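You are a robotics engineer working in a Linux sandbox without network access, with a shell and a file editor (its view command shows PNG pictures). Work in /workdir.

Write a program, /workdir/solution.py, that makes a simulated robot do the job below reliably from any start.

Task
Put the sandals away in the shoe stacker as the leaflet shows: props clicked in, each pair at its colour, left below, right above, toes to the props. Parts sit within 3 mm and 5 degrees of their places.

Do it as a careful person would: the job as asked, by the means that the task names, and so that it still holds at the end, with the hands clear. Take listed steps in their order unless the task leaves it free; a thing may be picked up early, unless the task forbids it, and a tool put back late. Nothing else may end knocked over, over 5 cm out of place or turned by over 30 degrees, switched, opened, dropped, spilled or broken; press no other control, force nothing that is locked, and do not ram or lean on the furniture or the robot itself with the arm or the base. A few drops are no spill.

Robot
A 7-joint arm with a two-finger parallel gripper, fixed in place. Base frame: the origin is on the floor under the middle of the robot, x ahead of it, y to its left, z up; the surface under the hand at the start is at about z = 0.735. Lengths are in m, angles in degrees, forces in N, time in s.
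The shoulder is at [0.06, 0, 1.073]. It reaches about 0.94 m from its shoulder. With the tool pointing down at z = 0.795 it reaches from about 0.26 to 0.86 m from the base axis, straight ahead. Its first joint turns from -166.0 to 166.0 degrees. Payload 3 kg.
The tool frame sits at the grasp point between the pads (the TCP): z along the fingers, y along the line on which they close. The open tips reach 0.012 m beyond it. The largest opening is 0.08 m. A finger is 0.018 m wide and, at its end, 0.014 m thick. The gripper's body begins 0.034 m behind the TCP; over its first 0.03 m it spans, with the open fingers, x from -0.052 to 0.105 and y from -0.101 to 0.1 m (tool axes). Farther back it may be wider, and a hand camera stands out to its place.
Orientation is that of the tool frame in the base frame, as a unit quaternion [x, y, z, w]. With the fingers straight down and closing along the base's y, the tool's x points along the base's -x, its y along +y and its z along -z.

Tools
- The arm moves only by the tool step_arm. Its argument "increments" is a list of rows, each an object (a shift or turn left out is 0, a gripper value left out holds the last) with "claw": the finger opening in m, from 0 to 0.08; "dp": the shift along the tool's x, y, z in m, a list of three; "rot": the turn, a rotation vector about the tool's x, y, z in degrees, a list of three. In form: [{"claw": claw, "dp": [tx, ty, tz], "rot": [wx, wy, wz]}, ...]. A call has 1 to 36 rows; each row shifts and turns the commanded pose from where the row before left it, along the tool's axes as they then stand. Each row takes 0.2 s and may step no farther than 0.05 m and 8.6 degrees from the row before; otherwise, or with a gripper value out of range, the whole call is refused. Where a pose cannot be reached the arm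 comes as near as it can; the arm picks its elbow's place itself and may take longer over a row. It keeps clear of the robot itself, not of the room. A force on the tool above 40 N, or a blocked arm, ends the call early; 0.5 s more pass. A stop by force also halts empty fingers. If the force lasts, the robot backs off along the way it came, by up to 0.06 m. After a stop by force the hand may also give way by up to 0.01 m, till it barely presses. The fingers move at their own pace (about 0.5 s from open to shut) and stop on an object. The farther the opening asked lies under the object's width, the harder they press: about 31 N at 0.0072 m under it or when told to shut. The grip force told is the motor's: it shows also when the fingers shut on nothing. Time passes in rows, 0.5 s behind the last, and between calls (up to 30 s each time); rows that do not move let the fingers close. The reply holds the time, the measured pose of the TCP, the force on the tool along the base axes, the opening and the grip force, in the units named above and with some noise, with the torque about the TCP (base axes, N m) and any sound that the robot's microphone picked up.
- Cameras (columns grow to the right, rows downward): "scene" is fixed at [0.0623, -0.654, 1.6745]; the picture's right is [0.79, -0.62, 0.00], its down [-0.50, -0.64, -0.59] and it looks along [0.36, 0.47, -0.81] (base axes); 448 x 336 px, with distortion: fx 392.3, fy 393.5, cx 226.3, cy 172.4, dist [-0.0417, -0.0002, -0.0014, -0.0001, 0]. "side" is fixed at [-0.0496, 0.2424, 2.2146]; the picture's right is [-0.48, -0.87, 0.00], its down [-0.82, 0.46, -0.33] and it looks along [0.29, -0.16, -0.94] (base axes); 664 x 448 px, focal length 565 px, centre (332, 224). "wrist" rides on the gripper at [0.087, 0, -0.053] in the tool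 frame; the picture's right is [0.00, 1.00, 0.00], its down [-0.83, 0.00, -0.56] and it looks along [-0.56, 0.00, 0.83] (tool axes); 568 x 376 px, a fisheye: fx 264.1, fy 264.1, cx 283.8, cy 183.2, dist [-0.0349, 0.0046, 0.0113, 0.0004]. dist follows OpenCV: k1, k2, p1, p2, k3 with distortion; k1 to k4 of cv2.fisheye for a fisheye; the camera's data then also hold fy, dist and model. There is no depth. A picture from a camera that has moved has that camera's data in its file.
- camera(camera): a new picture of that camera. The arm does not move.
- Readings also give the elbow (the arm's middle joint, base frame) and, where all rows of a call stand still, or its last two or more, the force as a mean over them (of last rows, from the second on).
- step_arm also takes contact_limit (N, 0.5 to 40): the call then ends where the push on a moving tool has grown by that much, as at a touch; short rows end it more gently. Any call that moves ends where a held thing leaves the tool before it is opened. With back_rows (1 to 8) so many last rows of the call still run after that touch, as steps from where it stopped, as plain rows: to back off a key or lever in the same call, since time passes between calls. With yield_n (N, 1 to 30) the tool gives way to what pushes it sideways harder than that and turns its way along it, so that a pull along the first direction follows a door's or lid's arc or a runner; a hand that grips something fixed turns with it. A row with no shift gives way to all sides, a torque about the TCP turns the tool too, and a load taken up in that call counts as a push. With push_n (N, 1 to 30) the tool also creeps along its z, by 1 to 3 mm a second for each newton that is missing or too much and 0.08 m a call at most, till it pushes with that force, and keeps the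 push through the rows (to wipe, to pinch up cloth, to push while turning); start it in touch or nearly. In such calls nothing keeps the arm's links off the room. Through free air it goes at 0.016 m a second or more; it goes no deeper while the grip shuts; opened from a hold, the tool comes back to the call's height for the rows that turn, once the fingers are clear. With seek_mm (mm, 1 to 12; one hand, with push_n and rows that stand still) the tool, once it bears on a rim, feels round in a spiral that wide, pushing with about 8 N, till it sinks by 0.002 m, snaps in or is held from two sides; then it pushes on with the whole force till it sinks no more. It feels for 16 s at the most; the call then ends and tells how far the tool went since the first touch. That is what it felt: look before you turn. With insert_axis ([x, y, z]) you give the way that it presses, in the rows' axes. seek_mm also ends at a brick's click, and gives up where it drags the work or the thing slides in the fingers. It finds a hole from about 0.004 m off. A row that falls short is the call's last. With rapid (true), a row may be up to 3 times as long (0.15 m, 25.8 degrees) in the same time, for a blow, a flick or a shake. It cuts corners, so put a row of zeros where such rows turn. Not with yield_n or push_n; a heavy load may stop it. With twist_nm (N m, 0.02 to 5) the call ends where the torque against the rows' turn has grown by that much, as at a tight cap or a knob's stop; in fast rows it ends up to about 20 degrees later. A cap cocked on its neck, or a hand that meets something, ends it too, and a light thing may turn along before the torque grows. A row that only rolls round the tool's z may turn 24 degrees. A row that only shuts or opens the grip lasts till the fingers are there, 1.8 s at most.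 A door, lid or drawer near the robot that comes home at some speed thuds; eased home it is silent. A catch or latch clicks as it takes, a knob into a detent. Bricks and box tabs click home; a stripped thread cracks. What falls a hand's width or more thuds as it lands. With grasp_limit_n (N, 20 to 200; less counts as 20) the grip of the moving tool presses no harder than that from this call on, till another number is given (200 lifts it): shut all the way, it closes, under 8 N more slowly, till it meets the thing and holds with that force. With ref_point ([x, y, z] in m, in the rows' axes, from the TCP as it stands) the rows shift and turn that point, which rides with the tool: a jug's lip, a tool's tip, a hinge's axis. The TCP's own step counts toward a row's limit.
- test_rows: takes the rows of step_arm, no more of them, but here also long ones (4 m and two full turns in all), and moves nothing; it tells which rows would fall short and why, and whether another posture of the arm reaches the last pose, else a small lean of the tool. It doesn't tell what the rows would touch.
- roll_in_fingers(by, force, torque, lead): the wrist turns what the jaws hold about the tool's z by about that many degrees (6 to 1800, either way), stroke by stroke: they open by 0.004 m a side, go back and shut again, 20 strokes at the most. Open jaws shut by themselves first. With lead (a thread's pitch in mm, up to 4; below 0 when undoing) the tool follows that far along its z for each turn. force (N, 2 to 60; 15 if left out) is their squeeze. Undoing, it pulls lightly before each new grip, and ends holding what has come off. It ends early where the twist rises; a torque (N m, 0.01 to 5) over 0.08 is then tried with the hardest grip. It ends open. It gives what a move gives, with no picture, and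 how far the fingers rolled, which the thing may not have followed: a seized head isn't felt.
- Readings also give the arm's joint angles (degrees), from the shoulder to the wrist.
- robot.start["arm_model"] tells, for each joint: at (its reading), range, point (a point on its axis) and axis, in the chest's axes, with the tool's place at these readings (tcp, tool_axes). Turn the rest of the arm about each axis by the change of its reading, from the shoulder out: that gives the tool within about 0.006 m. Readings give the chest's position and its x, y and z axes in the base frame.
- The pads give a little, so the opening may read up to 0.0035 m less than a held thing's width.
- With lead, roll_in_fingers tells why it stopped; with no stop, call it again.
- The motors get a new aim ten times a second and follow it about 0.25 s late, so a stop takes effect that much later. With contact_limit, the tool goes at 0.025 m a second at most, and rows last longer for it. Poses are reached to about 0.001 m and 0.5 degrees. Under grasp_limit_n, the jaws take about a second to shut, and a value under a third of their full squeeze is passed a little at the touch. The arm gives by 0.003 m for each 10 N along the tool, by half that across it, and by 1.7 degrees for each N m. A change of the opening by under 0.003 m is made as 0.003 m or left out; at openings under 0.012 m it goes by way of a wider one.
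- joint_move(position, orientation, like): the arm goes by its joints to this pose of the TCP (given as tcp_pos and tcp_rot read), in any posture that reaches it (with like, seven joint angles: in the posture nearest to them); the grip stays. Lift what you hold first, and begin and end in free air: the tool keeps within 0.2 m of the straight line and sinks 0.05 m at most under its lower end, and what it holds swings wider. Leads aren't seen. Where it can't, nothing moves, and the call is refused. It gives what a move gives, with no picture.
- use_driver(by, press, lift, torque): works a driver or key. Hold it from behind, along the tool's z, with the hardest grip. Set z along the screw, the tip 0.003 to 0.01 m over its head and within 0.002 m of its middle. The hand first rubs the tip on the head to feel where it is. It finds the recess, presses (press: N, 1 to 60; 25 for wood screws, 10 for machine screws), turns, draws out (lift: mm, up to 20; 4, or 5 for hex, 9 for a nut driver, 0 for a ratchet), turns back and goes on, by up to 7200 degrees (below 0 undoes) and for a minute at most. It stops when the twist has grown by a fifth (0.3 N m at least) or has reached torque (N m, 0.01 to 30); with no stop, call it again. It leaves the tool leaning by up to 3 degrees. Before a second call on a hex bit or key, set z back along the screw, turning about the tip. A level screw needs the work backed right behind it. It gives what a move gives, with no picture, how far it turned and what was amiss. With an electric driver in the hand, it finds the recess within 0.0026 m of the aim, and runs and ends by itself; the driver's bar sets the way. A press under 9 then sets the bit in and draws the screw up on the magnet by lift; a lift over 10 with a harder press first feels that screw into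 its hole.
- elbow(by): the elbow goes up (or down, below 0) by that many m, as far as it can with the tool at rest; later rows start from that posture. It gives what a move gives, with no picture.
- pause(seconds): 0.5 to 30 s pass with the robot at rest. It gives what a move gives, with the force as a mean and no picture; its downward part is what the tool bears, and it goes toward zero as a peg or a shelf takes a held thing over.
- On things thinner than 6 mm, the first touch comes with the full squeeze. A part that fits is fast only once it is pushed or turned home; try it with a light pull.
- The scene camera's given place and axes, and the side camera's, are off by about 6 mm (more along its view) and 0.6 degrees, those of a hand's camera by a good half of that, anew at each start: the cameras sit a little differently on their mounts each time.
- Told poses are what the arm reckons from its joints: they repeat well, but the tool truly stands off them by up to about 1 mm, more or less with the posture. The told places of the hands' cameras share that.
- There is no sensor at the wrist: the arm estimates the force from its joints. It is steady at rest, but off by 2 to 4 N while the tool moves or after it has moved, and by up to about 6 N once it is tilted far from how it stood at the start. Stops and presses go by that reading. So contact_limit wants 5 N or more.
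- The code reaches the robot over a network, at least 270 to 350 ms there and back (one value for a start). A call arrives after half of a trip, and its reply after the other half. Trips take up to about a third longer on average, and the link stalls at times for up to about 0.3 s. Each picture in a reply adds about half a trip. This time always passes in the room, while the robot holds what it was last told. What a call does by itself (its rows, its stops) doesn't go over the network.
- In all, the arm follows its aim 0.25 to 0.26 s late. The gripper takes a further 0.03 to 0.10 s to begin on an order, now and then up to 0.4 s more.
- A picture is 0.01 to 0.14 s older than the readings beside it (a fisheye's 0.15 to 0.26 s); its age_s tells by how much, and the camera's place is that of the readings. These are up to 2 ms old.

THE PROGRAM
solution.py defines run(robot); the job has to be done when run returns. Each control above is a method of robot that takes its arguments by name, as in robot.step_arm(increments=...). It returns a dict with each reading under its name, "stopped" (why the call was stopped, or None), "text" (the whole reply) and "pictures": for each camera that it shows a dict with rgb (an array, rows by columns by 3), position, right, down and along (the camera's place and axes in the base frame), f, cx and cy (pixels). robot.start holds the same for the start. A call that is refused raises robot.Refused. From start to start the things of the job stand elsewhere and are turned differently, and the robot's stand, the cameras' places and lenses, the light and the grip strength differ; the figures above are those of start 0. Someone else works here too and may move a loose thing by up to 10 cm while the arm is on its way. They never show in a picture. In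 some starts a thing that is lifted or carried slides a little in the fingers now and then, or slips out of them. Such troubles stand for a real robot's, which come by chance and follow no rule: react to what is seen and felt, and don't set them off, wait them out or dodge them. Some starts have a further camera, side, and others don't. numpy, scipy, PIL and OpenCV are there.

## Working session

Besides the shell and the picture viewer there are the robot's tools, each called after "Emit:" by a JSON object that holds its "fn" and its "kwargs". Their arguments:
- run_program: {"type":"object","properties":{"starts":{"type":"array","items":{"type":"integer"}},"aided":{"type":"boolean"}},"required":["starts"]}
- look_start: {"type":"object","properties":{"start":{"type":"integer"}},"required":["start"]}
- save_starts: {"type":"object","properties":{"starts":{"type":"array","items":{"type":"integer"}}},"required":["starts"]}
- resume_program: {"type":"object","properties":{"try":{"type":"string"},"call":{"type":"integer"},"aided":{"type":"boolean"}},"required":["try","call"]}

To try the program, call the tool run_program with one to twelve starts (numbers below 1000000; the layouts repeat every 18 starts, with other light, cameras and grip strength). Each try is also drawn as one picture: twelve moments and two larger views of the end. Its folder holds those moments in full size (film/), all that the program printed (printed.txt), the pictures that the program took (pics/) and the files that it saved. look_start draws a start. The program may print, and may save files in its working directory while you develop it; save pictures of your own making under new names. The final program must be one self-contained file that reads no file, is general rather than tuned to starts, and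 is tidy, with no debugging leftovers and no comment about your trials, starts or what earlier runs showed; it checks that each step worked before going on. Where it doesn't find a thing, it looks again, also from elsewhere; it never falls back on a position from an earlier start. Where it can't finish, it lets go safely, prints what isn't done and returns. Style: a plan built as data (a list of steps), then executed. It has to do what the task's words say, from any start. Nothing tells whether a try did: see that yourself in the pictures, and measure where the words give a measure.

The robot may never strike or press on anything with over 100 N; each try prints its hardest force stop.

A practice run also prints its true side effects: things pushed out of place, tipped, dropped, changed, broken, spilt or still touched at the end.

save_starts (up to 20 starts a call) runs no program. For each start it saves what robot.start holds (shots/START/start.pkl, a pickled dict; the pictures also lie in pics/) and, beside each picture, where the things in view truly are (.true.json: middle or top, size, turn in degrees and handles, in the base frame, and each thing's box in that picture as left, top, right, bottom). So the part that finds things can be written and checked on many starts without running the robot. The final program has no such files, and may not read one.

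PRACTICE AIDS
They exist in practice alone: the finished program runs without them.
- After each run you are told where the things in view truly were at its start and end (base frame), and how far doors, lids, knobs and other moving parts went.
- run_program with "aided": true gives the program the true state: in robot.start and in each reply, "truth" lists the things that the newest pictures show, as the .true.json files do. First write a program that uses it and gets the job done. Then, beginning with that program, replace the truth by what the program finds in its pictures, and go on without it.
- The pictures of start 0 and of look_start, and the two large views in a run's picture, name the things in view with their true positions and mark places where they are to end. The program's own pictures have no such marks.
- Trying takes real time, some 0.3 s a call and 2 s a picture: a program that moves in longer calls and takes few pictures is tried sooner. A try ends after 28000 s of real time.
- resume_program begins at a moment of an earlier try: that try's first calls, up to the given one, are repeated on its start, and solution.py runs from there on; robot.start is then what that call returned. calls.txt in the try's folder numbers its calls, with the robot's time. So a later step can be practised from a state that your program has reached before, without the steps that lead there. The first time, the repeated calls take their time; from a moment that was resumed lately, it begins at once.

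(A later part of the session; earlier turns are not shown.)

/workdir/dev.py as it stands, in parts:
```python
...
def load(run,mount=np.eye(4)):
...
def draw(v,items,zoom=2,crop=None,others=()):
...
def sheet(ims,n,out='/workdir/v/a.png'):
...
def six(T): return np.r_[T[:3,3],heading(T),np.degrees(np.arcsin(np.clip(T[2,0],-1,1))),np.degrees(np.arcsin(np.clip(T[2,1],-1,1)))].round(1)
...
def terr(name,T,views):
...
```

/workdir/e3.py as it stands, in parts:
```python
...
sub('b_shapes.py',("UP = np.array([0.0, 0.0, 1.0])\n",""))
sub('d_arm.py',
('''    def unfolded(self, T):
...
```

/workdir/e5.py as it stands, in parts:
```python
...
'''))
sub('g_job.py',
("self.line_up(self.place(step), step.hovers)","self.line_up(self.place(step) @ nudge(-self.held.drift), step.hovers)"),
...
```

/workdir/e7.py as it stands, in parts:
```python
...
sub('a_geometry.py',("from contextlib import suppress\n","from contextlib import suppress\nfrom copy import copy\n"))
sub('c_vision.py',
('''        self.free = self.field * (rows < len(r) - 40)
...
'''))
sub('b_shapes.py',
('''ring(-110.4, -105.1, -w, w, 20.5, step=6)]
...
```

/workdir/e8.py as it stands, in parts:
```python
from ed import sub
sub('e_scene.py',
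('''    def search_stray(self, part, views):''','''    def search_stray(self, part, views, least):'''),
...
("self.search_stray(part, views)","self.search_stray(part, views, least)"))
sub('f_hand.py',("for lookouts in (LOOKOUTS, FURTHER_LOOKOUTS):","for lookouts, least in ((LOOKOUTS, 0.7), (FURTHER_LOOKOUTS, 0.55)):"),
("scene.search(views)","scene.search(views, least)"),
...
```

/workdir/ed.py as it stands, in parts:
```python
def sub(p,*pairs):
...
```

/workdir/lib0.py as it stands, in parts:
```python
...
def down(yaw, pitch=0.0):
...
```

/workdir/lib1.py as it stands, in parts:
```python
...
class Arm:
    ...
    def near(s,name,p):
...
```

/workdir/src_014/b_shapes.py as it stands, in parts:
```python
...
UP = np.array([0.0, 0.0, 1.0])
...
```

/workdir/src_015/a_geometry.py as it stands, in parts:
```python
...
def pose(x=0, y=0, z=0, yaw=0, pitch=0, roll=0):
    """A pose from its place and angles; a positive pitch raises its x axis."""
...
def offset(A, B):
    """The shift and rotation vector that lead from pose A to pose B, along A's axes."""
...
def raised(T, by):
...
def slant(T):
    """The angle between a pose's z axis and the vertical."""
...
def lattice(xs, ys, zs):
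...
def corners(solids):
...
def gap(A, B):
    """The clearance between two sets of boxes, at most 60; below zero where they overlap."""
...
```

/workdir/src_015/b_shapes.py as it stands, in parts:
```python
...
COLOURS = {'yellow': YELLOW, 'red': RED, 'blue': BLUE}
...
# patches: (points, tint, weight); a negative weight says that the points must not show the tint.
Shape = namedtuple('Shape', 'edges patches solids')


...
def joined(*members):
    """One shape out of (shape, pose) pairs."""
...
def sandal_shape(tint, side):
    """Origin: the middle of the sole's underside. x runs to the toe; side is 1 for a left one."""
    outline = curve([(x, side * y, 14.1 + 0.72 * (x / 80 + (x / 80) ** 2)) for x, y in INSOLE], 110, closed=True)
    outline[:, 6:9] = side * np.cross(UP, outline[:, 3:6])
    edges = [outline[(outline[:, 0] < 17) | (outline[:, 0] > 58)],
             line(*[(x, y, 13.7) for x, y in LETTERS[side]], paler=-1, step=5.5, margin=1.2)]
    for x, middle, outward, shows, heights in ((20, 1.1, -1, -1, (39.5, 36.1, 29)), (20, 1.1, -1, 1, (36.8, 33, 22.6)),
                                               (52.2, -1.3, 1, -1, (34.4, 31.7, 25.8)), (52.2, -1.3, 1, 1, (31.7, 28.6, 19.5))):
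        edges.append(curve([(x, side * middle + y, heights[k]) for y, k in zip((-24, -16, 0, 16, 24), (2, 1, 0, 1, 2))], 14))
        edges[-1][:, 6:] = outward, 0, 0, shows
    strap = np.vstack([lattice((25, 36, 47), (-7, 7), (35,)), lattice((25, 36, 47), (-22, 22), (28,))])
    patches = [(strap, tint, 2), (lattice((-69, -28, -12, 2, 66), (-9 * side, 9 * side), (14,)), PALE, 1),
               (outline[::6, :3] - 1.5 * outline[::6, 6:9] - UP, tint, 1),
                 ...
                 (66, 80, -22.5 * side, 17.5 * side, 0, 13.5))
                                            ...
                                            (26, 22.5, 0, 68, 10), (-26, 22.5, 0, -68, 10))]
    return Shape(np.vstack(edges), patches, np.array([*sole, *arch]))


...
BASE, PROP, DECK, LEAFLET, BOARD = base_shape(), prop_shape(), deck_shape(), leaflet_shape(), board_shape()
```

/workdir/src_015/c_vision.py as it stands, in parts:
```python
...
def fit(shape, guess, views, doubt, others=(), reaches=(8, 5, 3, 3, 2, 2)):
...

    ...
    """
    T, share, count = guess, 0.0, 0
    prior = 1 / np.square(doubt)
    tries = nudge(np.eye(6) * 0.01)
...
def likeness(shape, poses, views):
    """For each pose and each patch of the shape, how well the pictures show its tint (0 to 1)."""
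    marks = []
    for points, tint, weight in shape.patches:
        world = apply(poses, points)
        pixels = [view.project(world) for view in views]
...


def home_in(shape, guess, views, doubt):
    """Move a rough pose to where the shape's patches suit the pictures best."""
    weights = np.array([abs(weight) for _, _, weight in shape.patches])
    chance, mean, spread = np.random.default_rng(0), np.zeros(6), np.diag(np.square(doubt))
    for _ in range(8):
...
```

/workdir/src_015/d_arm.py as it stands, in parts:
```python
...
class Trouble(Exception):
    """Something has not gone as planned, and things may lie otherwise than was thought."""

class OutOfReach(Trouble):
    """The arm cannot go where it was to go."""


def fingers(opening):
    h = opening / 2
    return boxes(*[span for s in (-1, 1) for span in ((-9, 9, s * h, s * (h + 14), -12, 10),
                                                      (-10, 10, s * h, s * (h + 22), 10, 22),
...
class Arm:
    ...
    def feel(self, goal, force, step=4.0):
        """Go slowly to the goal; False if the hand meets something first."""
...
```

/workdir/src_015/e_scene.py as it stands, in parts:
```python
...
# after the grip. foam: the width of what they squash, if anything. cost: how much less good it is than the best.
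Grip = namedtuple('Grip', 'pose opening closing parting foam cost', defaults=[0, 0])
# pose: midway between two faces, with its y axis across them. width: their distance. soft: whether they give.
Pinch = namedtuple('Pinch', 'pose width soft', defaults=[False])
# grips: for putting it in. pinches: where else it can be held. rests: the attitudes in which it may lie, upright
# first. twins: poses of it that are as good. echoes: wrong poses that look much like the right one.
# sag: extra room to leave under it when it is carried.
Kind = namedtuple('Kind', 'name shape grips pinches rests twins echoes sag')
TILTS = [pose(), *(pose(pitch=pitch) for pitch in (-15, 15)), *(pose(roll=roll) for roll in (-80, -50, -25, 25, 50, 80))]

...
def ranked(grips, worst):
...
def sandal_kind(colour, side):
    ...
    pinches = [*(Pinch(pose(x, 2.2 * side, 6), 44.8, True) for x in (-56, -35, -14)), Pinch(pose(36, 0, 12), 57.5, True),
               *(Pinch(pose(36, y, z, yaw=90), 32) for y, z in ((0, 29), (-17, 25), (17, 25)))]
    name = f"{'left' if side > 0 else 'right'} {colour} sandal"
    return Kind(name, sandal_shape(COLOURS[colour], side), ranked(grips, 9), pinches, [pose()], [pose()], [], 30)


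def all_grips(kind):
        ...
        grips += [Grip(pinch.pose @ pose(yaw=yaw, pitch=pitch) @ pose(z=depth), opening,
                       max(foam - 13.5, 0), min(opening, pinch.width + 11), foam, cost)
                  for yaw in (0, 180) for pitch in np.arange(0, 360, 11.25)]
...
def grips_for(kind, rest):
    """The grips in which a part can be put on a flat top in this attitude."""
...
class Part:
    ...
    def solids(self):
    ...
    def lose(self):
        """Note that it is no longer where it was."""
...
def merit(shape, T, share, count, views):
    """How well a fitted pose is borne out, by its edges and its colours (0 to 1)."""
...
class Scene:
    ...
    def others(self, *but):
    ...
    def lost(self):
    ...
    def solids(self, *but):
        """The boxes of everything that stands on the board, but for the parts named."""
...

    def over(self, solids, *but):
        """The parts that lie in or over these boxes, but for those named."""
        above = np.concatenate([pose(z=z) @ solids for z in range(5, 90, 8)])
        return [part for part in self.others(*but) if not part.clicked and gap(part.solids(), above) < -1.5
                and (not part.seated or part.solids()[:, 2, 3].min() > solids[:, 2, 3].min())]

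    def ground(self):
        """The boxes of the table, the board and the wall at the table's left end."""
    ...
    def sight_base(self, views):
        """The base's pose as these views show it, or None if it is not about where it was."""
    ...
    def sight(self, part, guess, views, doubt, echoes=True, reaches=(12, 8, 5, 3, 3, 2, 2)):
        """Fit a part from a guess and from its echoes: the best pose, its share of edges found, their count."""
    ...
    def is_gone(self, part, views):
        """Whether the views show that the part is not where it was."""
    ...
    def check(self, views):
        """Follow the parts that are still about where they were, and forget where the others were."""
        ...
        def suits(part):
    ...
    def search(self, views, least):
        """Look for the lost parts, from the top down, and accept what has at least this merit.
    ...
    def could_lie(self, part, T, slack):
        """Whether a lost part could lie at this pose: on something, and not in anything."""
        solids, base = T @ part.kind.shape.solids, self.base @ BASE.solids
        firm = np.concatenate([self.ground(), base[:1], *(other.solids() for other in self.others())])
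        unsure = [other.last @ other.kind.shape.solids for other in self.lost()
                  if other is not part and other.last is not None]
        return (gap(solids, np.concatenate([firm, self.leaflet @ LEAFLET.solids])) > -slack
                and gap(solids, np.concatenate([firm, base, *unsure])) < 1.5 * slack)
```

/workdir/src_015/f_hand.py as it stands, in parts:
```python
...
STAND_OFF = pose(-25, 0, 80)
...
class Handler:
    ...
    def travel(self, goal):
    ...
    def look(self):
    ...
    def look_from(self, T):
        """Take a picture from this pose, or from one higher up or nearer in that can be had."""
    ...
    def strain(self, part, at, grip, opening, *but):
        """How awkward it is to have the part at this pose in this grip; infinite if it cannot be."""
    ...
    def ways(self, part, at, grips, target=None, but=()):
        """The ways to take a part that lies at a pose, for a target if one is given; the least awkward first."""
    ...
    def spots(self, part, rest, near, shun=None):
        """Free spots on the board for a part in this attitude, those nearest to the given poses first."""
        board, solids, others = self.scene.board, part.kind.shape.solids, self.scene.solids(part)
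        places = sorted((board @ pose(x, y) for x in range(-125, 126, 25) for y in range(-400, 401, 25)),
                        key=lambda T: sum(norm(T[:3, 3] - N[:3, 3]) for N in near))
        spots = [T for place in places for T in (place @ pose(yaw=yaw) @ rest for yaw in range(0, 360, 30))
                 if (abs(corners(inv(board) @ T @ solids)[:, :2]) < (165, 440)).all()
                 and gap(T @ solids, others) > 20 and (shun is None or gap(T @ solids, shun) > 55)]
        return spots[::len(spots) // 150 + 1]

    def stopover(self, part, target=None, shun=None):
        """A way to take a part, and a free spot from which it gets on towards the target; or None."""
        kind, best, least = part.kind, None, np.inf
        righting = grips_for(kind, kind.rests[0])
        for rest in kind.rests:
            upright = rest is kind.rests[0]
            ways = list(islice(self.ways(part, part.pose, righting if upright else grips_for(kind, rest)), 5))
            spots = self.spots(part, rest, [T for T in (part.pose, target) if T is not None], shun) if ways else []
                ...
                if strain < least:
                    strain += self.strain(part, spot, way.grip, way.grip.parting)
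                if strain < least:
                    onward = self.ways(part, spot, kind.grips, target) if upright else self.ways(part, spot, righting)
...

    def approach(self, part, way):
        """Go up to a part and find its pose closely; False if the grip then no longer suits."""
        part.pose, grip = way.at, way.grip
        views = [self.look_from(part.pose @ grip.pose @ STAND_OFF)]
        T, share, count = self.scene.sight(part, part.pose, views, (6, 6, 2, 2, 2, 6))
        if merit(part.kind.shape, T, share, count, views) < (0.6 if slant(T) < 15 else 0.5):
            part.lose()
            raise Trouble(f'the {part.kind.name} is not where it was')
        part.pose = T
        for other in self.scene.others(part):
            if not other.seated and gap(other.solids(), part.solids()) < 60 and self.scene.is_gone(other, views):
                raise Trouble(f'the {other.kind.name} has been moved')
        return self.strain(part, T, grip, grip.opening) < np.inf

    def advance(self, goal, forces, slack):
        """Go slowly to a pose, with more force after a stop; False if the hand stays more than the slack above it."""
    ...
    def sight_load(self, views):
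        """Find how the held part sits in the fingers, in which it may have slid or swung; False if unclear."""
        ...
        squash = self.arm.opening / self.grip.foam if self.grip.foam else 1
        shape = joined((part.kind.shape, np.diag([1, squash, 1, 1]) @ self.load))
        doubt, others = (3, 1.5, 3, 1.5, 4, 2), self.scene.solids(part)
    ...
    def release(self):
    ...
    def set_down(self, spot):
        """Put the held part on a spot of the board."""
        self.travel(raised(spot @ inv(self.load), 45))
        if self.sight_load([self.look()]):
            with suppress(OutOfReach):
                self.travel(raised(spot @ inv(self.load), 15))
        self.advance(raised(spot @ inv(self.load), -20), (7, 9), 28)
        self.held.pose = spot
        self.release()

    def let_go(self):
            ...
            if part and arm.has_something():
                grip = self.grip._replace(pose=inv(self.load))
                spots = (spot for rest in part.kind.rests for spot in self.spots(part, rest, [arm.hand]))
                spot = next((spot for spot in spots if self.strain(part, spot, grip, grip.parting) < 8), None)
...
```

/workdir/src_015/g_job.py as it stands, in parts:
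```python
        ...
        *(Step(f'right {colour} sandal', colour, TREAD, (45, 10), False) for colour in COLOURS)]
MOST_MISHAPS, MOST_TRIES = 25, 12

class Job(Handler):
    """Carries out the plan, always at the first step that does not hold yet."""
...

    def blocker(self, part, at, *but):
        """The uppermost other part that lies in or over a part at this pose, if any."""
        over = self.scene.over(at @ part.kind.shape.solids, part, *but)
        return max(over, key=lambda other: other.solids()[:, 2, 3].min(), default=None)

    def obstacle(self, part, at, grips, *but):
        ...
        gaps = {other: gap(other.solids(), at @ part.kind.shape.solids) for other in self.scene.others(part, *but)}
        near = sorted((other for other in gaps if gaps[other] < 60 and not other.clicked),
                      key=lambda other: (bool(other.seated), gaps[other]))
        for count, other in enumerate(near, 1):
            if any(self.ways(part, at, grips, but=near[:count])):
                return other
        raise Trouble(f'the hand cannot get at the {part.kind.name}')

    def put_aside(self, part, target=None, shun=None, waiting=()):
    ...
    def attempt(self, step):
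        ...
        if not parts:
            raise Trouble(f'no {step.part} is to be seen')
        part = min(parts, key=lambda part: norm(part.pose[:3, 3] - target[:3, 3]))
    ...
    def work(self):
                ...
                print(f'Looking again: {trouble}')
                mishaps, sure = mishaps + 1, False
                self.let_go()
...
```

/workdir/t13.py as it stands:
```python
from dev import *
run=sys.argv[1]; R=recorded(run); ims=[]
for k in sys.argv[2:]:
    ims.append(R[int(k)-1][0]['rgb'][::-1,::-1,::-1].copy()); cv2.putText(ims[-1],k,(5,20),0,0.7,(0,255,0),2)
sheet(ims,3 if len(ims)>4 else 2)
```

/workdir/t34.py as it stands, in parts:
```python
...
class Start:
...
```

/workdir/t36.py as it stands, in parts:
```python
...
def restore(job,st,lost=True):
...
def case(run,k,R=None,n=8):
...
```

```bash
cd /workdir; export OMP_NUM_THREADS=1; cat > t40.py <<'EOF'
from t36 import *
job,V=case('016_start87',5,n=11); sc=job.scene
sc.sight_base(V); sc.check(V)
for p in sc.parts: print(p.kind.name, None if p.pose is None else six(inv(sc.base)@p.pose), terr(p.kind.name,p.pose,V) if p.pose is not None else six(inv(sc.base)@p.last))
p=sc.lost()[0]
ts=[t for v in V for t in v.truth if t['name'].startswith('blue') and t['centre'][1]>0]; t=ts[0]; print(t)
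g=pose(*np.array(t['centre'])*1000,t['yaw'])@pose(z=-19.8)
T,sh,n=sc.sight(p,g,V,(5,5,7,10,10,7)); print(six(inv(sc.base)@T),sh,n,merit(p.kind.shape,T,sh,n,V),terr(p.kind.name,T,V))
for o in sc.others(): print(o.kind.name,gap(T@p.kind.shape.solids,o.solids()).round(1) if gap(T@p.kind.shape.solids,o.solids())<60 else '')
print(gap(T@p.kind.shape.solids,sc.ground()), sc.could_lie(p,T,5))
EOF
python3 t40.py
```

```text
prop [ 101. -100.    0.   -0.    0.    0.] err [-0.2 -0.1  1. ] yaw 0.1 tilt 0.0/0
prop [101. 100.   0.  -0.   0.   0.] err [ 0.6 -0.1  1. ] yaw 0.1 tilt 0.0/0
prop [101.   0.   0.  -0.   0.   0.] err [-0.3 -0.1  1. ] yaw 0.1 tilt 0.0/0
deck [-179.4   40.1  -14.4  -90.1   -0.1    0.8] err [-0.6  0.1  1.5] yaw -0.1 tilt 0.8/0
deck [  0.5 215.2 -14.5  -0.1  -0.1   0.1] err [-0.  -0.   1.4] yaw -0.0 tilt 0.2/0
deck [  -0.1 -216.3  -14.4   -0.1   -0.1    0.3] err [-0.2  0.5  1.5] yaw -0.1 tilt 0.3/0
left yellow sandal [-0.9 -1.3 -0.6 -1.6 -0.2 -0.1] err [-0.1  0.5  0.8] yaw 0.5 tilt 0.2/0
right yellow sandal [-165.4 -357.8  -14.8   87.7   -0.5    1. ] err [ 1.  -0.   0.5] yaw -0.2 tilt 1.1/0
left red sandal [ -0.5 100.5  -0.3   0.1   0.1  -0. ] err [0.  0.2 1. ] yaw 0.1 tilt 0.1/0
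right red sandal [-43.5 344.9 -14.6 121.6  -0.    0.4] err [-0.2  0.2  0.7] yaw -0.3 tilt 0.5/0
left blue sandal None [-92.2 310.   75.7 136.8  -0.4   0.1]
right blue sandal [ -85.6 -430.2  -14.6  -91.8   -0.2    0.8] err [-1.4  0.3  0.7] yaw 0.3 tilt 0.8/0
{'name': 'blue beach sandal', 'centre': [0.569, 0.403, 0.771], 'size': [0.16, 0.059, 0.04], 'yaw': 143.0, 'tilt': 12, 'foot_top_z': [0.739, 0.803]}
[-73.1 312.8  -5.8 143.4  -5.1 -10.7] 0.9305415093187347 880 0.9096947190660931 err [-0.1 -0.8  1. ] yaw 0.5 tilt 11.9/12
prop 
prop 
prop 
deck 
deck 2.0
deck 
left yellow sandal 
right yellow sandal 
left red sandal 
right red sandal -5.7
right blue sandal 
-2.7753902680738705 False
```

```bash
cd /workdir; export OMP_NUM_THREADS=1; cat > t41.py <<'EOF'
from t36 import *
C=pickle.load(open('cases/016_start75.pkl','rb')); job=Job(Start('016_start75')); restore(job,C[2][1]); sc=job.scene
p=sc.parts[[i for i,q in enumerate(sc.parts) if q.kind.name=='prop' and slant(q.pose)>30][0]]
print(six(inv(sc.base)@p.pose), p.pose.round(2))
for rest in p.kind.rests:
    g=grips_for(p.kind,rest); W=list(islice(job.ways(p,p.pose,g),5)); print(len(g),[(round(w.strain,1),six(w.grip.pose).round().tolist()) for w in W])
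    sp=job.spots(p,rest,[p.pose]); print(len(sp))
    for w in W: print([round(job.strain(p,s,w.grip,w.grip.parting),1) for s in sp[:30]])
EOF
python3 t41.py
```

```text
[   0.7  -49.     7.4 -148.2   89.7   -0.2] [[  0.     0.97   0.23 426.48]
 [ -0.    -0.23   0.97 418.  ]
 [  1.    -0.     0.   765.56]
 [  0.     0.     0.     1.  ]]
1034 [(np.float64(9.7), [8.0, 0.0, 44.0, -0.0, -79.0, 0.0]), (np.float64(9.7), [-8.0, 0.0, 44.0, 180.0, -79.0, 0.0]), (np.float64(10.7), [8.0, 0.0, 57.0, -0.0, -90.0, 0.0]), (np.float64(10.7), [-8.0, 0.0, 57.0, 180.0, -90.0, 0.0]), (np.float64(11.2), [8.0, 0.0, 44.0, -0.0, -79.0, 0.0])]
62
[inf, inf, inf, inf, inf, inf, inf, inf, inf, inf, inf, inf, inf, inf, inf, inf, inf, inf, inf, inf, inf, inf, inf, inf, inf, inf, inf, inf, inf, inf]
[inf, inf, inf, inf, inf, inf, inf, inf, inf, inf, inf, inf, inf, inf, inf, inf, inf, inf, inf, inf, inf, inf, inf, inf, inf, inf, inf, inf, inf, inf]
[inf, inf, inf, inf, inf, inf, inf, inf, inf, inf, inf, inf, inf, inf, inf, inf, inf, inf, inf, inf, inf, inf, inf, inf, inf, inf, inf, inf, inf, inf]
[inf, inf, inf, inf, inf, inf, inf, inf, inf, inf, inf, inf, inf, inf, inf, inf, inf, inf, inf, inf, inf, inf, inf, inf, inf, inf, inf, inf, inf, inf]
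[inf, inf, inf, inf, inf, inf, inf, inf, inf, inf, inf, inf, inf, inf, inf, inf, inf, inf, inf, inf, inf, inf, inf, inf, inf, inf, inf, inf, inf, inf]
196 [(np.float64(5.1), [8.0, -0.0, 42.0, 180.0, 90.0, 0.0]), (np.float64(5.2), [8.0, -0.0, 57.0, 180.0, 90.0, 0.0]), (np.float64(5.2), [8.0, -0.0, 44.0, 180.0, 79.0, 0.0]), (np.float64(5.2), [8.0, 0.0, 32.0, -0.0, -0.0, 90.0]), (np.float64(5.2), [8.0, -0.0, 32.0, 151.0, 0.0, -90.0])]
0
[]
[]
[]
[]
[]
960 [(np.float64(8.4), [-8.0, 12.0, 32.0, -0.0, 0.0, 90.0]), (np.float64(8.6), [-7.0, 13.0, 32.0, -0.0, 0.0, 90.0]), (np.float64(9.9), [-8.0, 12.0, 32.0, -0.0, 0.0, 90.0]), (np.float64(9.9), [8.0, 12.0, 32.0, 151.0, 0.0, -90.0]), (np.float64(10.1), [-7.0, 13.0, 32.0, -0.0, 0.0, 90.0])]
33
[inf, inf, inf, inf, inf, inf, inf, inf, inf, inf, inf, inf, inf, inf, inf, inf, inf, inf, inf, inf, inf, inf, inf, inf, inf, inf, inf, inf, inf, inf]
[inf, inf, inf, inf, inf, inf, inf, inf, inf, inf, inf, inf, inf, inf, inf, inf, inf, inf, inf, inf, inf, inf, inf, inf, inf, inf, inf, inf, inf, inf]
[inf, inf, inf, inf, inf, inf, inf, inf, inf, inf, inf, inf, inf, inf, inf, inf, inf, inf, inf, inf, inf, inf, inf, inf, inf, inf, inf, inf, inf, inf]
[inf, inf, inf, inf, inf, inf, inf, inf, inf, inf, inf, inf, inf, inf, inf, inf, inf, inf, inf, inf, inf, inf, inf, inf, inf, inf, inf, inf, inf, inf]
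[inf, inf, inf, inf, inf, inf, inf, inf, inf, inf, inf, inf, inf, inf, inf, inf, inf, inf, inf, inf, inf, inf, inf, inf, inf, inf, inf, inf, inf, inf]
```

```bash
cd /workdir; python3 t13.py 016_start79 88 89 90 91 92 93
```

```text
(no output)
```

View /workdir/v/a.png

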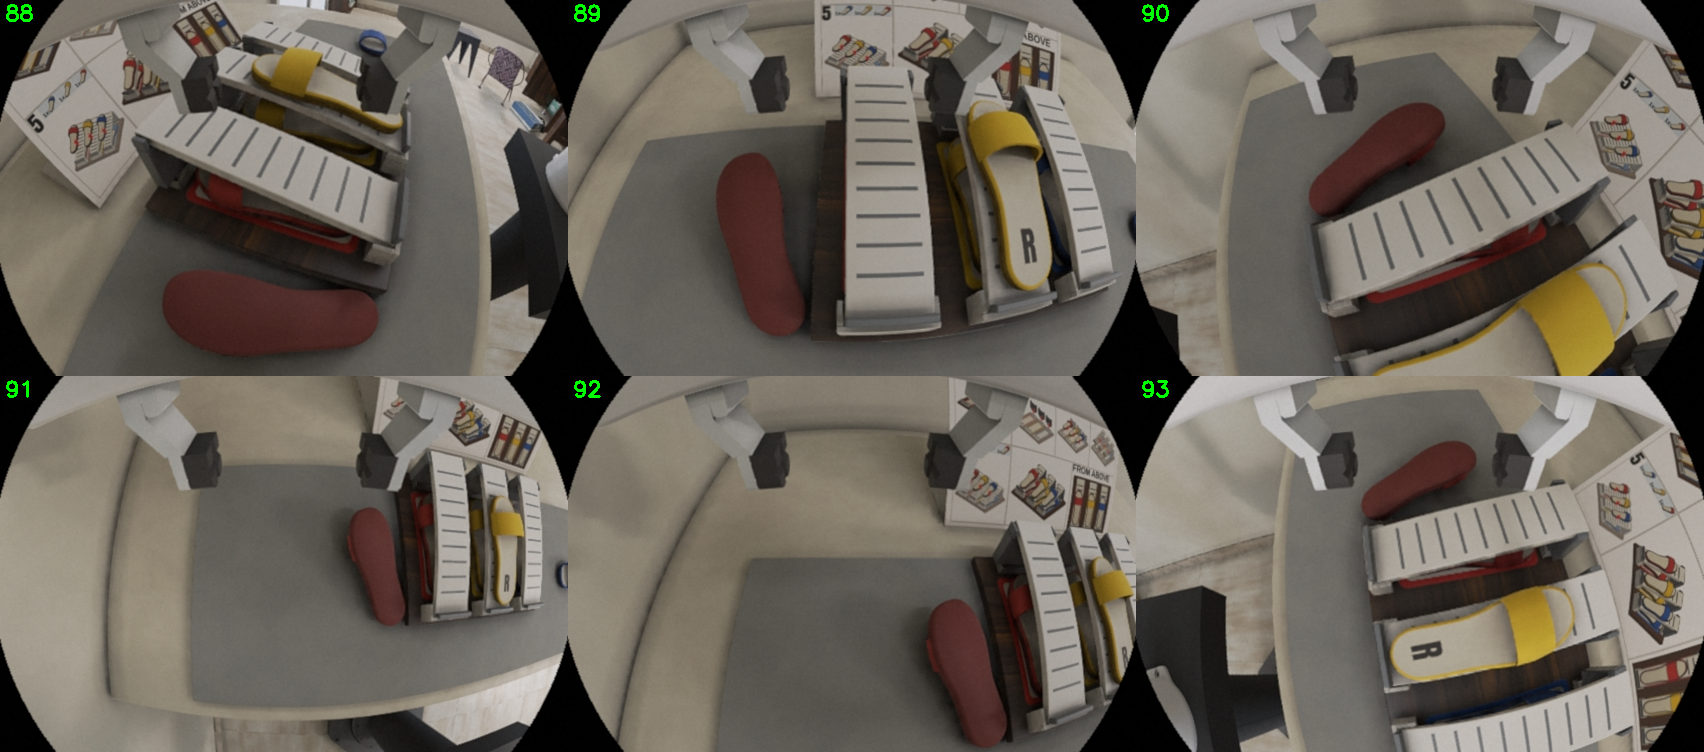

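```bash
cd /workdir
cat > e_tmp.py <<'EOF'
from ed import sub
sub('e_scene.py',
("""        solids, base = T @ part.kind.shape.solids, self.base @ BASE.solids
        firm = np.concatenate([self.ground(), base[:1], *(other.solids() for other in self.others())])
        unsure = [other.last @ other.kind.shape.solids for other in self.lost()
                  if other is not part and other.last is not None]
        return (gap(solids, np.concatenate([firm, self.leaflet @ LEAFLET.solids])) > -slack
                and gap(solids, np.concatenate([firm, base, *unsure])) < 1.5 * slack)
""","""        solids, ground, base = T @ part.kind.shape.solids, self.ground(), self.base @ BASE.solids
        if gap(solids, np.concatenate([ground, base[:1], self.leaflet @ LEAFLET.solids])) < -slack:
            return False
        if any(gap(solids, other.solids()) < -slack - 5 * (other.kind is not part.kind) for other in self.others()):
            return False
        known = [(other.last if other.pose is None else other.pose, other.kind.shape) for other in self.parts if other is not part]
        bearers = [place @ shape.solids for place, shape in known if place is not None]
        return gap(solids, np.concatenate([ground, base, *bearers])) < 1.5 * slack
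"""),
("""    def over(self, solids, *but):
        \"\"\"The parts that lie in or over these boxes, but for those named.\"\"\"
        above = np.concatenate([pose(z=z) @ solids for z in range(5, 90, 8)])
        return [part for part in self.others(*but) if not part.clicked and gap(part.solids(), above) < -1.5
""","""    def over(self, solids, *but, depth=5.0):
        \"\"\"The parts that reach this far into or over these boxes, but for those named.\"\"\"
        above = np.concatenate([pose(z=z) @ solids for z in range(5, 90, 6)])
        return [part for part in self.others(*but) if not part.clicked and gap(part.solids(), above) < -depth
"""),
("""Pinch(pose(36, y, z, yaw=90), 32) for y, z in ((0, 29), (-17, 25), (17, 25))""",
 """Pinch(pose(37, y, z, yaw=90), 33) for y, z in ((0, 33), (-15, 30), (15, 30))"""),
("min(opening, pinch.width + 11)","min(opening, pinch.width + 15)"),
)
sub('d_arm.py',
("""class OutOfReach(Trouble):
    \"\"\"The arm cannot go where it was to go.\"\"\"
""","""class OutOfReach(Trouble):
    \"\"\"The arm cannot go where it was to go.\"\"\"


class Stuck(Trouble):
    \"\"\"There is no way on, unless another look shows things otherwise.\"\"\"
"""))
sub('f_hand.py',
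("""        \"\"\"Free spots on the board for a part in this attitude, those nearest to the given poses first.\"\"\"
        board, solids, others = self.scene.board, part.kind.shape.solids, self.scene.solids(part)
        places = sorted((board @ pose(x, y) for x in range(-125, 126, 25) for y in range(-400, 401, 25)),
                        key=lambda T: sum(norm(T[:3, 3] - N[:3, 3]) for N in near))
        spots = [T for place in places for T in (place @ pose(yaw=yaw) @ rest for yaw in range(0, 360, 30))
                 if (abs(corners(inv(board) @ T @ solids)[:, :2]) < (165, 440)).all()
                 and gap(T @ solids, others) > 20 and (shun is None or gap(T @ solids, shun) > 55)]
        return spots[::len(spots) // 150 + 1]
""","""        \"\"\"Free spots on the board for a part in this attitude: the roomy before the tight, the near before the far.\"\"\"
        board, solids, others = self.scene.board, part.kind.shape.solids, self.scene.solids(part)
        places = sorted((board @ pose(x, y) for x in range(-140, 141, 20) for y in range(-400, 401, 25)),
                        key=lambda T: sum(norm(T[:3, 3] - N[:3, 3]) for N in near))
        roomy, tight = [], []
        for T in (place @ pose(yaw=yaw) @ rest for place in places for yaw in range(0, 360, 30)):
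            if (abs(corners(inv(board) @ T @ solids)[:, :2]) < (172, 445)).all():
                room = min(gap(T @ solids, others), 60 if shun is None else gap(T @ solids, shun) - 35)
                if room > 6:
                    (roomy if room > 20 else tight).append(T)
        return roomy[::len(roomy) // 120 + 1] + tight[::len(tight) // 80 + 1]
"""),
("grips_for(kind, rest)), 5))","grips_for(kind, rest)), 14))"),
("""        self.held.pose = spot
        self.release()
""","""        part, part.pose = self.held, spot
        self.release()
        self.find_closely(part, self.arm.hand)
""".replace("part, part.pose = self.held, spot","part = self.held\n        part.pose = spot")),
("""    def approach(self, part, way):
        \"\"\"Go up to a part and find its pose closely; False if the grip then no longer suits.\"\"\"
        part.pose, grip = way.at, way.grip
        views = [self.look_from(part.pose @ grip.pose @ STAND_OFF)]
        T, share, count = self.scene.sight(part, part.pose, views, (6, 6, 2, 2, 2, 6))
        if merit(part.kind.shape, T, share, count, views) < (0.6 if slant(T) < 15 else 0.5):
            part.lose()
            raise Trouble(f'the {part.kind.name} is not where it was')
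        part.pose = T
        for other in self.scene.others(part):
            if not other.seated and gap(other.solids(), part.solids()) < 60 and self.scene.is_gone(other, views):
                raise Trouble(f'the {other.kind.name} has been moved')
        return self.strain(part, T, grip, grip.opening) < np.inf
""","""    def find_closely(self, part, hand):
        \"\"\"Stand off from a hand pose at a part, find the part's pose, and see that its neighbours have stayed.\"\"\"
        views = [self.look_from(hand @ STAND_OFF)]
        T, share, count = self.scene.sight(part, part.pose, views, (6, 6, 2, 2, 2, 6))
        if merit(part.kind.shape, T, share, count, views) < (0.6 if slant(T) < 15 else 0.5):
            part.lose()
            raise Trouble(f'the {part.kind.name} is not where it was')
        part.pose = T
        for other in self.scene.others(part):
            if not other.seated and gap(other.solids(), part.solids()) < 60 and self.scene.is_gone(other, views):
                raise Trouble(f'the {other.kind.name} has been moved')

    def approach(self, part, way):
        \"\"\"Go up to a part; False if the grip no longer suits once the part is seen closely.\"\"\"
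        part.pose = way.at
        self.find_closely(part, way.at @ way.grip.pose)
        return self.strain(part, part.pose, way.grip, way.grip.opening) < np.inf
"""))
sub('g_job.py',
("MOST_MISHAPS, MOST_TRIES = 25, 12","MOST_MISHAPS, MOST_TRIES = 30, 20"),
("""    def blocker(self, part, at, *but):
        \"\"\"The uppermost other part that lies in or over a part at this pose, if any.\"\"\"
        over = self.scene.over(at @ part.kind.shape.solids, part, *but)
""","""    def blocker(self, part, at, *but):
        \"\"\"The uppermost other part that lies on a part, or in its way to another pose, if any.\"\"\"
        over = self.scene.over(at @ part.kind.shape.solids, part, *but, depth=5.0 if at is part.pose else 1.5)
"""),
("""        for count, other in enumerate(near, 1):
            if any(self.ways(part, at, grips, but=near[:count])):
                return other
        raise Trouble(f'the hand cannot get at the {part.kind.name}')
""","""        for count, other in enumerate(near, 1):
            if any(self.ways(part, at, grips, but=near[:count])):
                return other
        raise Stuck(f'the hand cannot get at the {part.kind.name}')
"""),
("""            raise Trouble(f'no {step.part} is to be seen')""","""            raise Stuck(f'no {step.part} is to be seen')"""),
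("""mishaps, sure = mishaps + 1, False""","""mishaps, sure = mishaps + (6 if isinstance(trouble, Stuck) else 1), False"""))
EOF
python3 e_tmp.py; grep -n "over(" src/*.py; cat t34.py
```

```text
src/e_scene.py:131:    def over(self, solids, *but, depth=5.0):
src/e_scene.py:252:            if part.clicked or (part.seated and self.over(part.solids(), part)):
src/e_scene.py:318:            if part.pose is None and part.last is not None and self.over(part.last @ part.kind.shape.solids):
src/f_hand.py:182:    def stopover(self, part, target=None, shun=None):
src/g_job.py:33:        over = self.scene.over(at @ part.kind.shape.solids, part, *but, depth=5.0 if at is part.pose else 1.5)
src/g_job.py:50:            found = None if other else self.stopover(part, target, shun)
"""offline planning for the first survey of recorded runs"""
from dev import *
from replay import Tape
import re
class Start:
    def __init__(s,run): s.start=Tape(run).start
def nums(t): return [float(x) for x in re.findall(r'-?\d+\.\d*',t)]
def from6(v): return pose(*v[:3],v[3])@pose(pitch=v[4],roll=v[5])
def scene_of(run):
    L=open(f'runs/{run}/log.txt').read().split('\n'); job=Job(Start(run)); sc=job.scene
    l=[x for x in L if 'calibrate True' in x][0]; sc.base=from6(nums(l.split('] [')[1].split(']')[0]))
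    sc.bays=eval(re.search(r'\{.*\}',[x for x in L if 'colours True' in x][0]).group())
    l=[x for x in L if 'board True' in x][0].split('board True')[1]; v=nums(l); sc.board=sc.base@from6(v[:6]); sc.leaflet=sc.base@from6(v[6:])
    rows=[x for x in L if re.search(r'\]       \w',x)][:12]
    for p,x in zip(sc.parts,rows): p.pose=sc.base@from6(nums(x.split('array([')[1].split(']')[0]))
    return job
def plan(run):
    job=scene_of(run); sc=job.scene; out=[]
    for step in PLAN:
        target=sc.base@job.place(step); parts=[p for p in sc.others() if p.kind.name==step.part and not p.seated]
        part=min(parts,key=lambda p:norm(p.pose[:3,3]-target[:3,3])); t=time.time(); w=next(job.ways(part,part.pose,part.kind.grips,target),None)
        if w is None:
            f=job.stopover(part,target); out.append('\n   %s: %s %.0fs\n'%(step.part,f and ('%.1f'%f[0].strain,six(f[0].grip.pose).tolist(),f[0].grip.opening,'lean %.0f'%slant(f[0].at@f[0].grip.pose),six(inv(sc.base)@f[1]).tolist()),time.time()-t))
        else: out.append('%.1f'%w.strain)
        part.pose,part.seated=target,step
    print(run,int(run.split('start')[1])%18,' '.join(out),flush=True)
if __name__=='__main__':
    for r in sys.argv[1:]: plan(r)
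```

```bash
cd /workdir; cat > e_tmp.py <<'EOF'
from ed import sub
sub('g_job.py',
("""        near = sorted((other for other in gaps if gaps[other] < 60 and not other.clicked),
                      key=lambda other: (bool(other.seated), gaps[other]))
""","""        barred = not any(self.ways(part, at, grips))
        near = sorted((other for other in gaps if gaps[other] < 60 and not other.clicked and (barred or not other.seated)),
                      key=lambda other: (bool(other.seated), gaps[other]))
"""))
sub('b_shapes.py',
("""Shape = namedtuple('Shape', 'edges patches solids')
""","""# under: the shape as it shows when it lies upside down, if that is known.
Shape = namedtuple('Shape', 'edges patches solids under', defaults=[None])


def facing(shape, T):
    \"\"\"The shape as it shows from above when it has this pose.\"\"\"
    return shape.under if shape.under and slant(T) > 115 else shape
"""),
("""    return Shape(np.vstack(edges), patches, np.array([*sole, *arch]))
""","""    solids, along, outward = np.array([*sole, *arch]), outline[:, 3:6], -outline[:, 6:9]
    rim = (outline[:, :3] + 3.3 * outward) * (1, 1, 0)
    under = Shape(np.vstack([np.c_[rim + z * UP, along, outward, np.full(len(rim), shows)] for z, shows in ((0.5, -1), (13, 1))]),
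                  [(lattice(range(-65, 66, 26), (-7 * side, 11 * side), (0,)), tint, 2.5),
                   ((rim - 4 * outward)[::6], tint, 2), ((rim + 12 * outward)[::6], tint, -1)], solids)
    return Shape(np.vstack(edges), patches, solids, under)
"""))
sub('c_vision.py',
("""    T, share, count = guess, 0.0, 0
""","""    shape, T, share, count = facing(shape, guess), guess, 0.0, 0
"""),
("""    weights = np.array([abs(weight) for _, _, weight in shape.patches])
    chance,""","""    shape = facing(shape, guess)
    weights = np.array([abs(weight) for _, _, weight in shape.patches])
    chance,"""),
("""            for points, tint, weight in shape.patches:
                total""","""            for points, tint, weight in facing(shape, T).patches:
                total"""))
sub('e_scene.py',
("""Grip = namedtuple('Grip', 'pose opening closing parting foam cost', defaults=[0, 0])
""","""# arc: further poses through which the hand goes, with the part swivelling between its pads, to lay it down.
Grip = namedtuple('Grip', 'pose opening closing parting foam cost arc', defaults=[0, 0, ()])
"""),
("""# grips: for putting it in. pinches: where else it can be held. rests: the attitudes in which it may lie, upright
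# first. twins: poses of it that are as good. echoes: wrong poses that look much like the right one.
# sag: extra room to leave under it when it is carried.
Kind = namedtuple('Kind', 'name shape grips pinches rests twins echoes sag')
""","""# grips: for putting it in. pinches: where else it can be held. rests: the attitudes in which it may lie, upright
# first. twins: poses of it that are as good. echoes: wrong poses that look much like the right one.
# sag: extra room to leave under it when it is carried. upenders: grips for turning it over.
Kind = namedtuple('Kind', 'name shape grips pinches rests twins echoes sag upenders', defaults=[()])
"""),
("""    name = f"{'left' if side > 0 else 'right'} {colour} sandal"
    return Kind(name, sandal_shape(COLOURS[colour], side), ranked(grips, 9), pinches, [pose()], [pose()], [], 30)
""","""    arc = [pose(-80, pitch=rise) @ pose(132, 0, 14, pitch=-rise - lean)
           for rise, lean in ((70, 82), (55, 82), (42, 80), (28, 60), (14, 38), (0, 15))]
    upenders = [Grip(pose(52, 0, 14, pitch=pitch), 76, 43, 70, 56.5, 0, arc) for pitch in (-128, -136, -144)]
    name = f"{'left' if side > 0 else 'right'} {colour} sandal"
    return Kind(name, sandal_shape(COLOURS[colour], side), ranked(grips, 9), pinches,
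                [pose(), pose(0, 0, 32, pitch=14, roll=180)], [pose()], [], 30, upenders)
"""),
("""    weights = np.array([abs(weight) for _, _, weight in shape.patches])
    return 0.7""","""    shape = facing(shape, T)
    weights = np.array([abs(weight) for _, _, weight in shape.patches])
    return 0.7"""))
sub('f_hand.py',
("""        righting = grips_for(kind, kind.rests[0])
""","""        righting = [*grips_for(kind, kind.rests[0]), *kind.upenders]
"""),
("""                    strain += self.strain(part, spot, way.grip, way.grip.parting)
""","""                    strain += max(self.strain(part, spot, way.grip._replace(pose=G), way.grip.parting)
                                  for G in way.grip.arc or [way.grip.pose])
"""),
("shape = joined((part.kind.shape, np.diag","shape = joined((facing(part.kind.shape, hand @ self.load), np.diag"),
("""        self.travel(raised(spot @ inv(self.load), 45))
        if self.sight_load([self.look()]):
            with suppress(OutOfReach):
                self.travel(raised(spot @ inv(self.load), 15))
        self.advance(raised(spot @ inv(self.load), -20), (7, 9), 28)
        part = self.held
        part.pose = spot
""","""        part, arc = self.held, [spot @ G for G in self.grip.arc]
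        if arc:
            self.travel(arc[0])
            for T in arc[1:]:
                self.arm.feel(T, 15, step=5)
        else:
            self.travel(raised(spot @ inv(self.load), 45))
            if self.sight_load([self.look()]):
                with suppress(OutOfReach):
                    self.travel(raised(spot @ inv(self.load), 15))
            self.advance(raised(spot @ inv(self.load), -20), (7, 9), 28)
        part.pose = spot
"""),
("""                grip = self.grip._replace(pose=inv(self.load))
""","""                self.grip = grip = self.grip._replace(pose=inv(self.load), arc=())
"""))
EOF
python3 e_tmp.py; export OMP_NUM_THREADS=1; cat > t42.py <<'EOF'
from t36 import *
job,V=case('016_start79',4,n=11); sc=job.scene
sc.sight_base(V); sc.check(V); p=sc.lost()[0]
t=time.process_time(); sc.search(V,0.7); print(time.process_time()-t)
print(six(inv(sc.base)@p.pose),slant(p.pose),(inv(sc.board)@p.pose).round(2),terr(p.kind.name,p.pose,V))
for v in [V]+[[x] for x in V]:
    T,sh,n=sc.sight(p,p.pose,v,(2,2,2,2,2,2)); print('%.2f %d %.2f'%(sh,n,merit(p.kind.shape,T,sh,n,v)),offset(p.pose,T))
sheet([draw(v,[(p.kind.shape.under,p.pose)],3,np.array([100,80])) for v in V[:6]],3)
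for rest in p.kind.rests: print(corners(rest@p.kind.shape.solids)[:,2].min())
t=time.process_time(); f=job.stopover(p); print(time.process_time()-t)
for _ in range(2):
    if not f: break
    print(f[0].strain,six(f[0].grip.pose),slant(f[0].grip.pose),bool(f[0].grip.arc),six(inv(sc.base)@f[1]),slant(f[1]))
    p.pose=f[1]
    if slant(p.pose)<5: break
    f=job.stopover(p)
EOF
python3 t42.py
```

```text
101.439190905Traceback (most recent call last):
  File "/workdir/t42.py", line 5, in <module>
    print(six(inv(sc.base)@p.pose),slant(p.pose),(inv(sc.board)@p.pose).round(2),terr(p.kind.name,p.pose,V))
              ~~~~~~~~~~~~^~~~~~~
ValueError: matmul: Input operand 1 does not have enough dimensions (has 0, gufunc core with signature (n?,k),(k,m?)->(n?,m?) requires 1)
```

View /workdir/v/a.png

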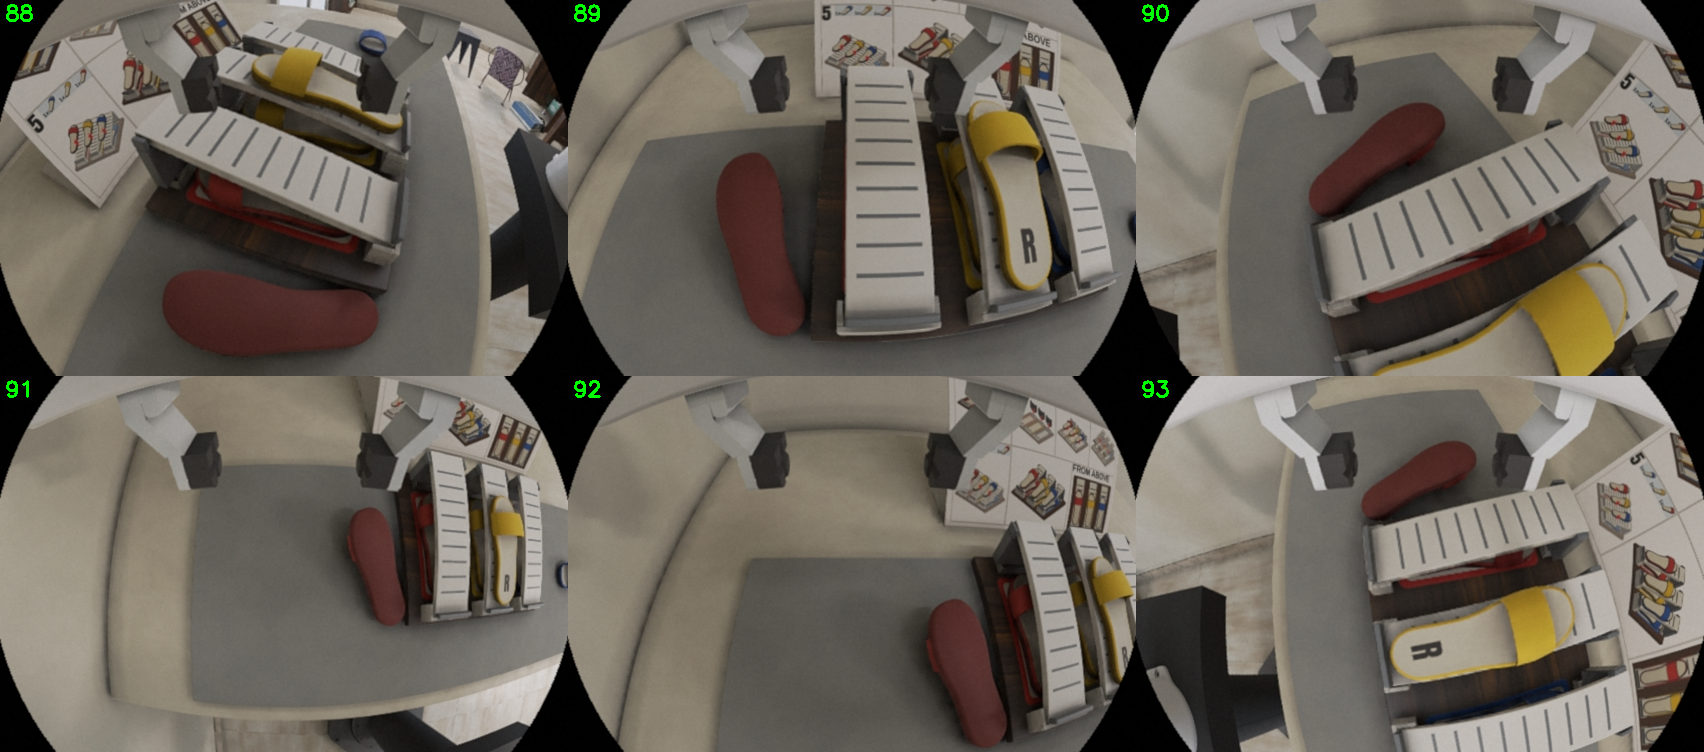

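```bash
cd /workdir; export OMP_NUM_THREADS=1; cat > t42.py <<'EOF'
from t36 import *
job,V=case('016_start79',4,n=11); sc=job.scene
sc.sight_base(V); sc.check(V); p=sc.lost()[0]
t=[t for v in V for t in v.truth if t['tilt']>100][0]; print(t)
g=pose(*np.array(t['centre'])*1000,t['yaw'],15,180)@pose(z=-19.8); d=np.array((5,5,7,10,10,7))
g2=home_in(p.kind.shape,g,V,d); print(offset(g,g2), likeness(p.kind.shape.under,np.array([g,g2]),V))
p.pose,sh,n=sc.sight(p,g2,V,d)
print(six(inv(sc.base)@p.pose),slant(p.pose),(inv(sc.board)@p.pose).round(2),terr(p.kind.name,p.pose,V))
for v in [V]+[[x] for x in V]:
    T,sh,n=sc.sight(p,p.pose,v,(2,2,2,2,2,2)); print('%.2f %d %.2f'%(sh,n,merit(p.kind.shape,T,sh,n,v)),offset(p.pose,T))
sheet([draw(v,[(p.kind.shape.under,p.pose)],3,np.array([100,80])) for v in V[:6]],3)
for rest in p.kind.rests: print(corners(rest@p.kind.shape.solids)[:,2].min())
t=time.process_time(); f=job.stopover(p); print(time.process_time()-t)
for _ in range(2):
    if not f: break
    print(f[0].strain,six(f[0].grip.pose),slant(f[0].grip.pose),bool(f[0].grip.arc),six(inv(sc.base)@f[1]),slant(f[1]))
    p.pose=f[1]
    if slant(p.pose)<5: break
    f=job.stopover(p)
EOF
python3 t42.py
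```

```text
{'name': 'red beach sandal', 'centre': [0.509, 0.294, 0.757], 'size': [0.16, 0.059, 0.04], 'yaw': 20.0, 'tilt': 165, 'foot_top_z': [0.717, 0.798]}
[  2.59  -2.7    5.48 -17.36  -3.93   0.99] [[0.46 0.26 1.  ]
 [0.47 0.34 0.98]]
[ -41.4  199.3   16.2 -158.4   13.9   -3.3] 165.72096891157196 [[  0.91   0.37   0.2    7.86]
 [  0.35  -0.93   0.14 199.16]
 [  0.24  -0.06  -0.97  30.59]
 [  0.     0.     0.     1.  ]] err [-0.7 -1.1 -1.7] yaw -178.3 tilt 165.7/165
0.64 738 0.60 [0.08 0.12 0.33 1.05 0.18 0.11]
0.48 94 0.52 [ 0.09  0.31  0.37  0.02  0.08 -0.07]
0.77 98 0.70 [ 0.86 -0.13  0.58  0.01 -0.7   0.08]
0.74 89 0.61 [ 0.62 -0.42  0.96  0.36 -0.15 -0.26]
0.37 85 0.42 [-0.27  1.48 -0.85 -0.33 -0.84 -1.21]
0.35 81 0.43 [-0.34  1.35 -0.82 -0.37 -0.85 -1.05]
0.84 89 0.70 [ 0.68 -0.43  0.54  0.11 -0.04 -0.02]
0.95 90 0.83 [ 0.38 -0.77  1.   -0.29 -0.31  0.04]
0.80 84 0.70 [ 0.9  -0.16  0.16  0.65 -0.57 -0.55]
0.00 0 0.05 [-0.  0.  0. -0. -0.  0.]
0.00 0 0.05 [-0.  0.  0. -0. -0.  0.]
0.96 29 0.53 [-0.37 -0.21 -0.09 -0.14  0.1  -0.16]
0.0
-1.5656868778931408
0.6463377059999997
```

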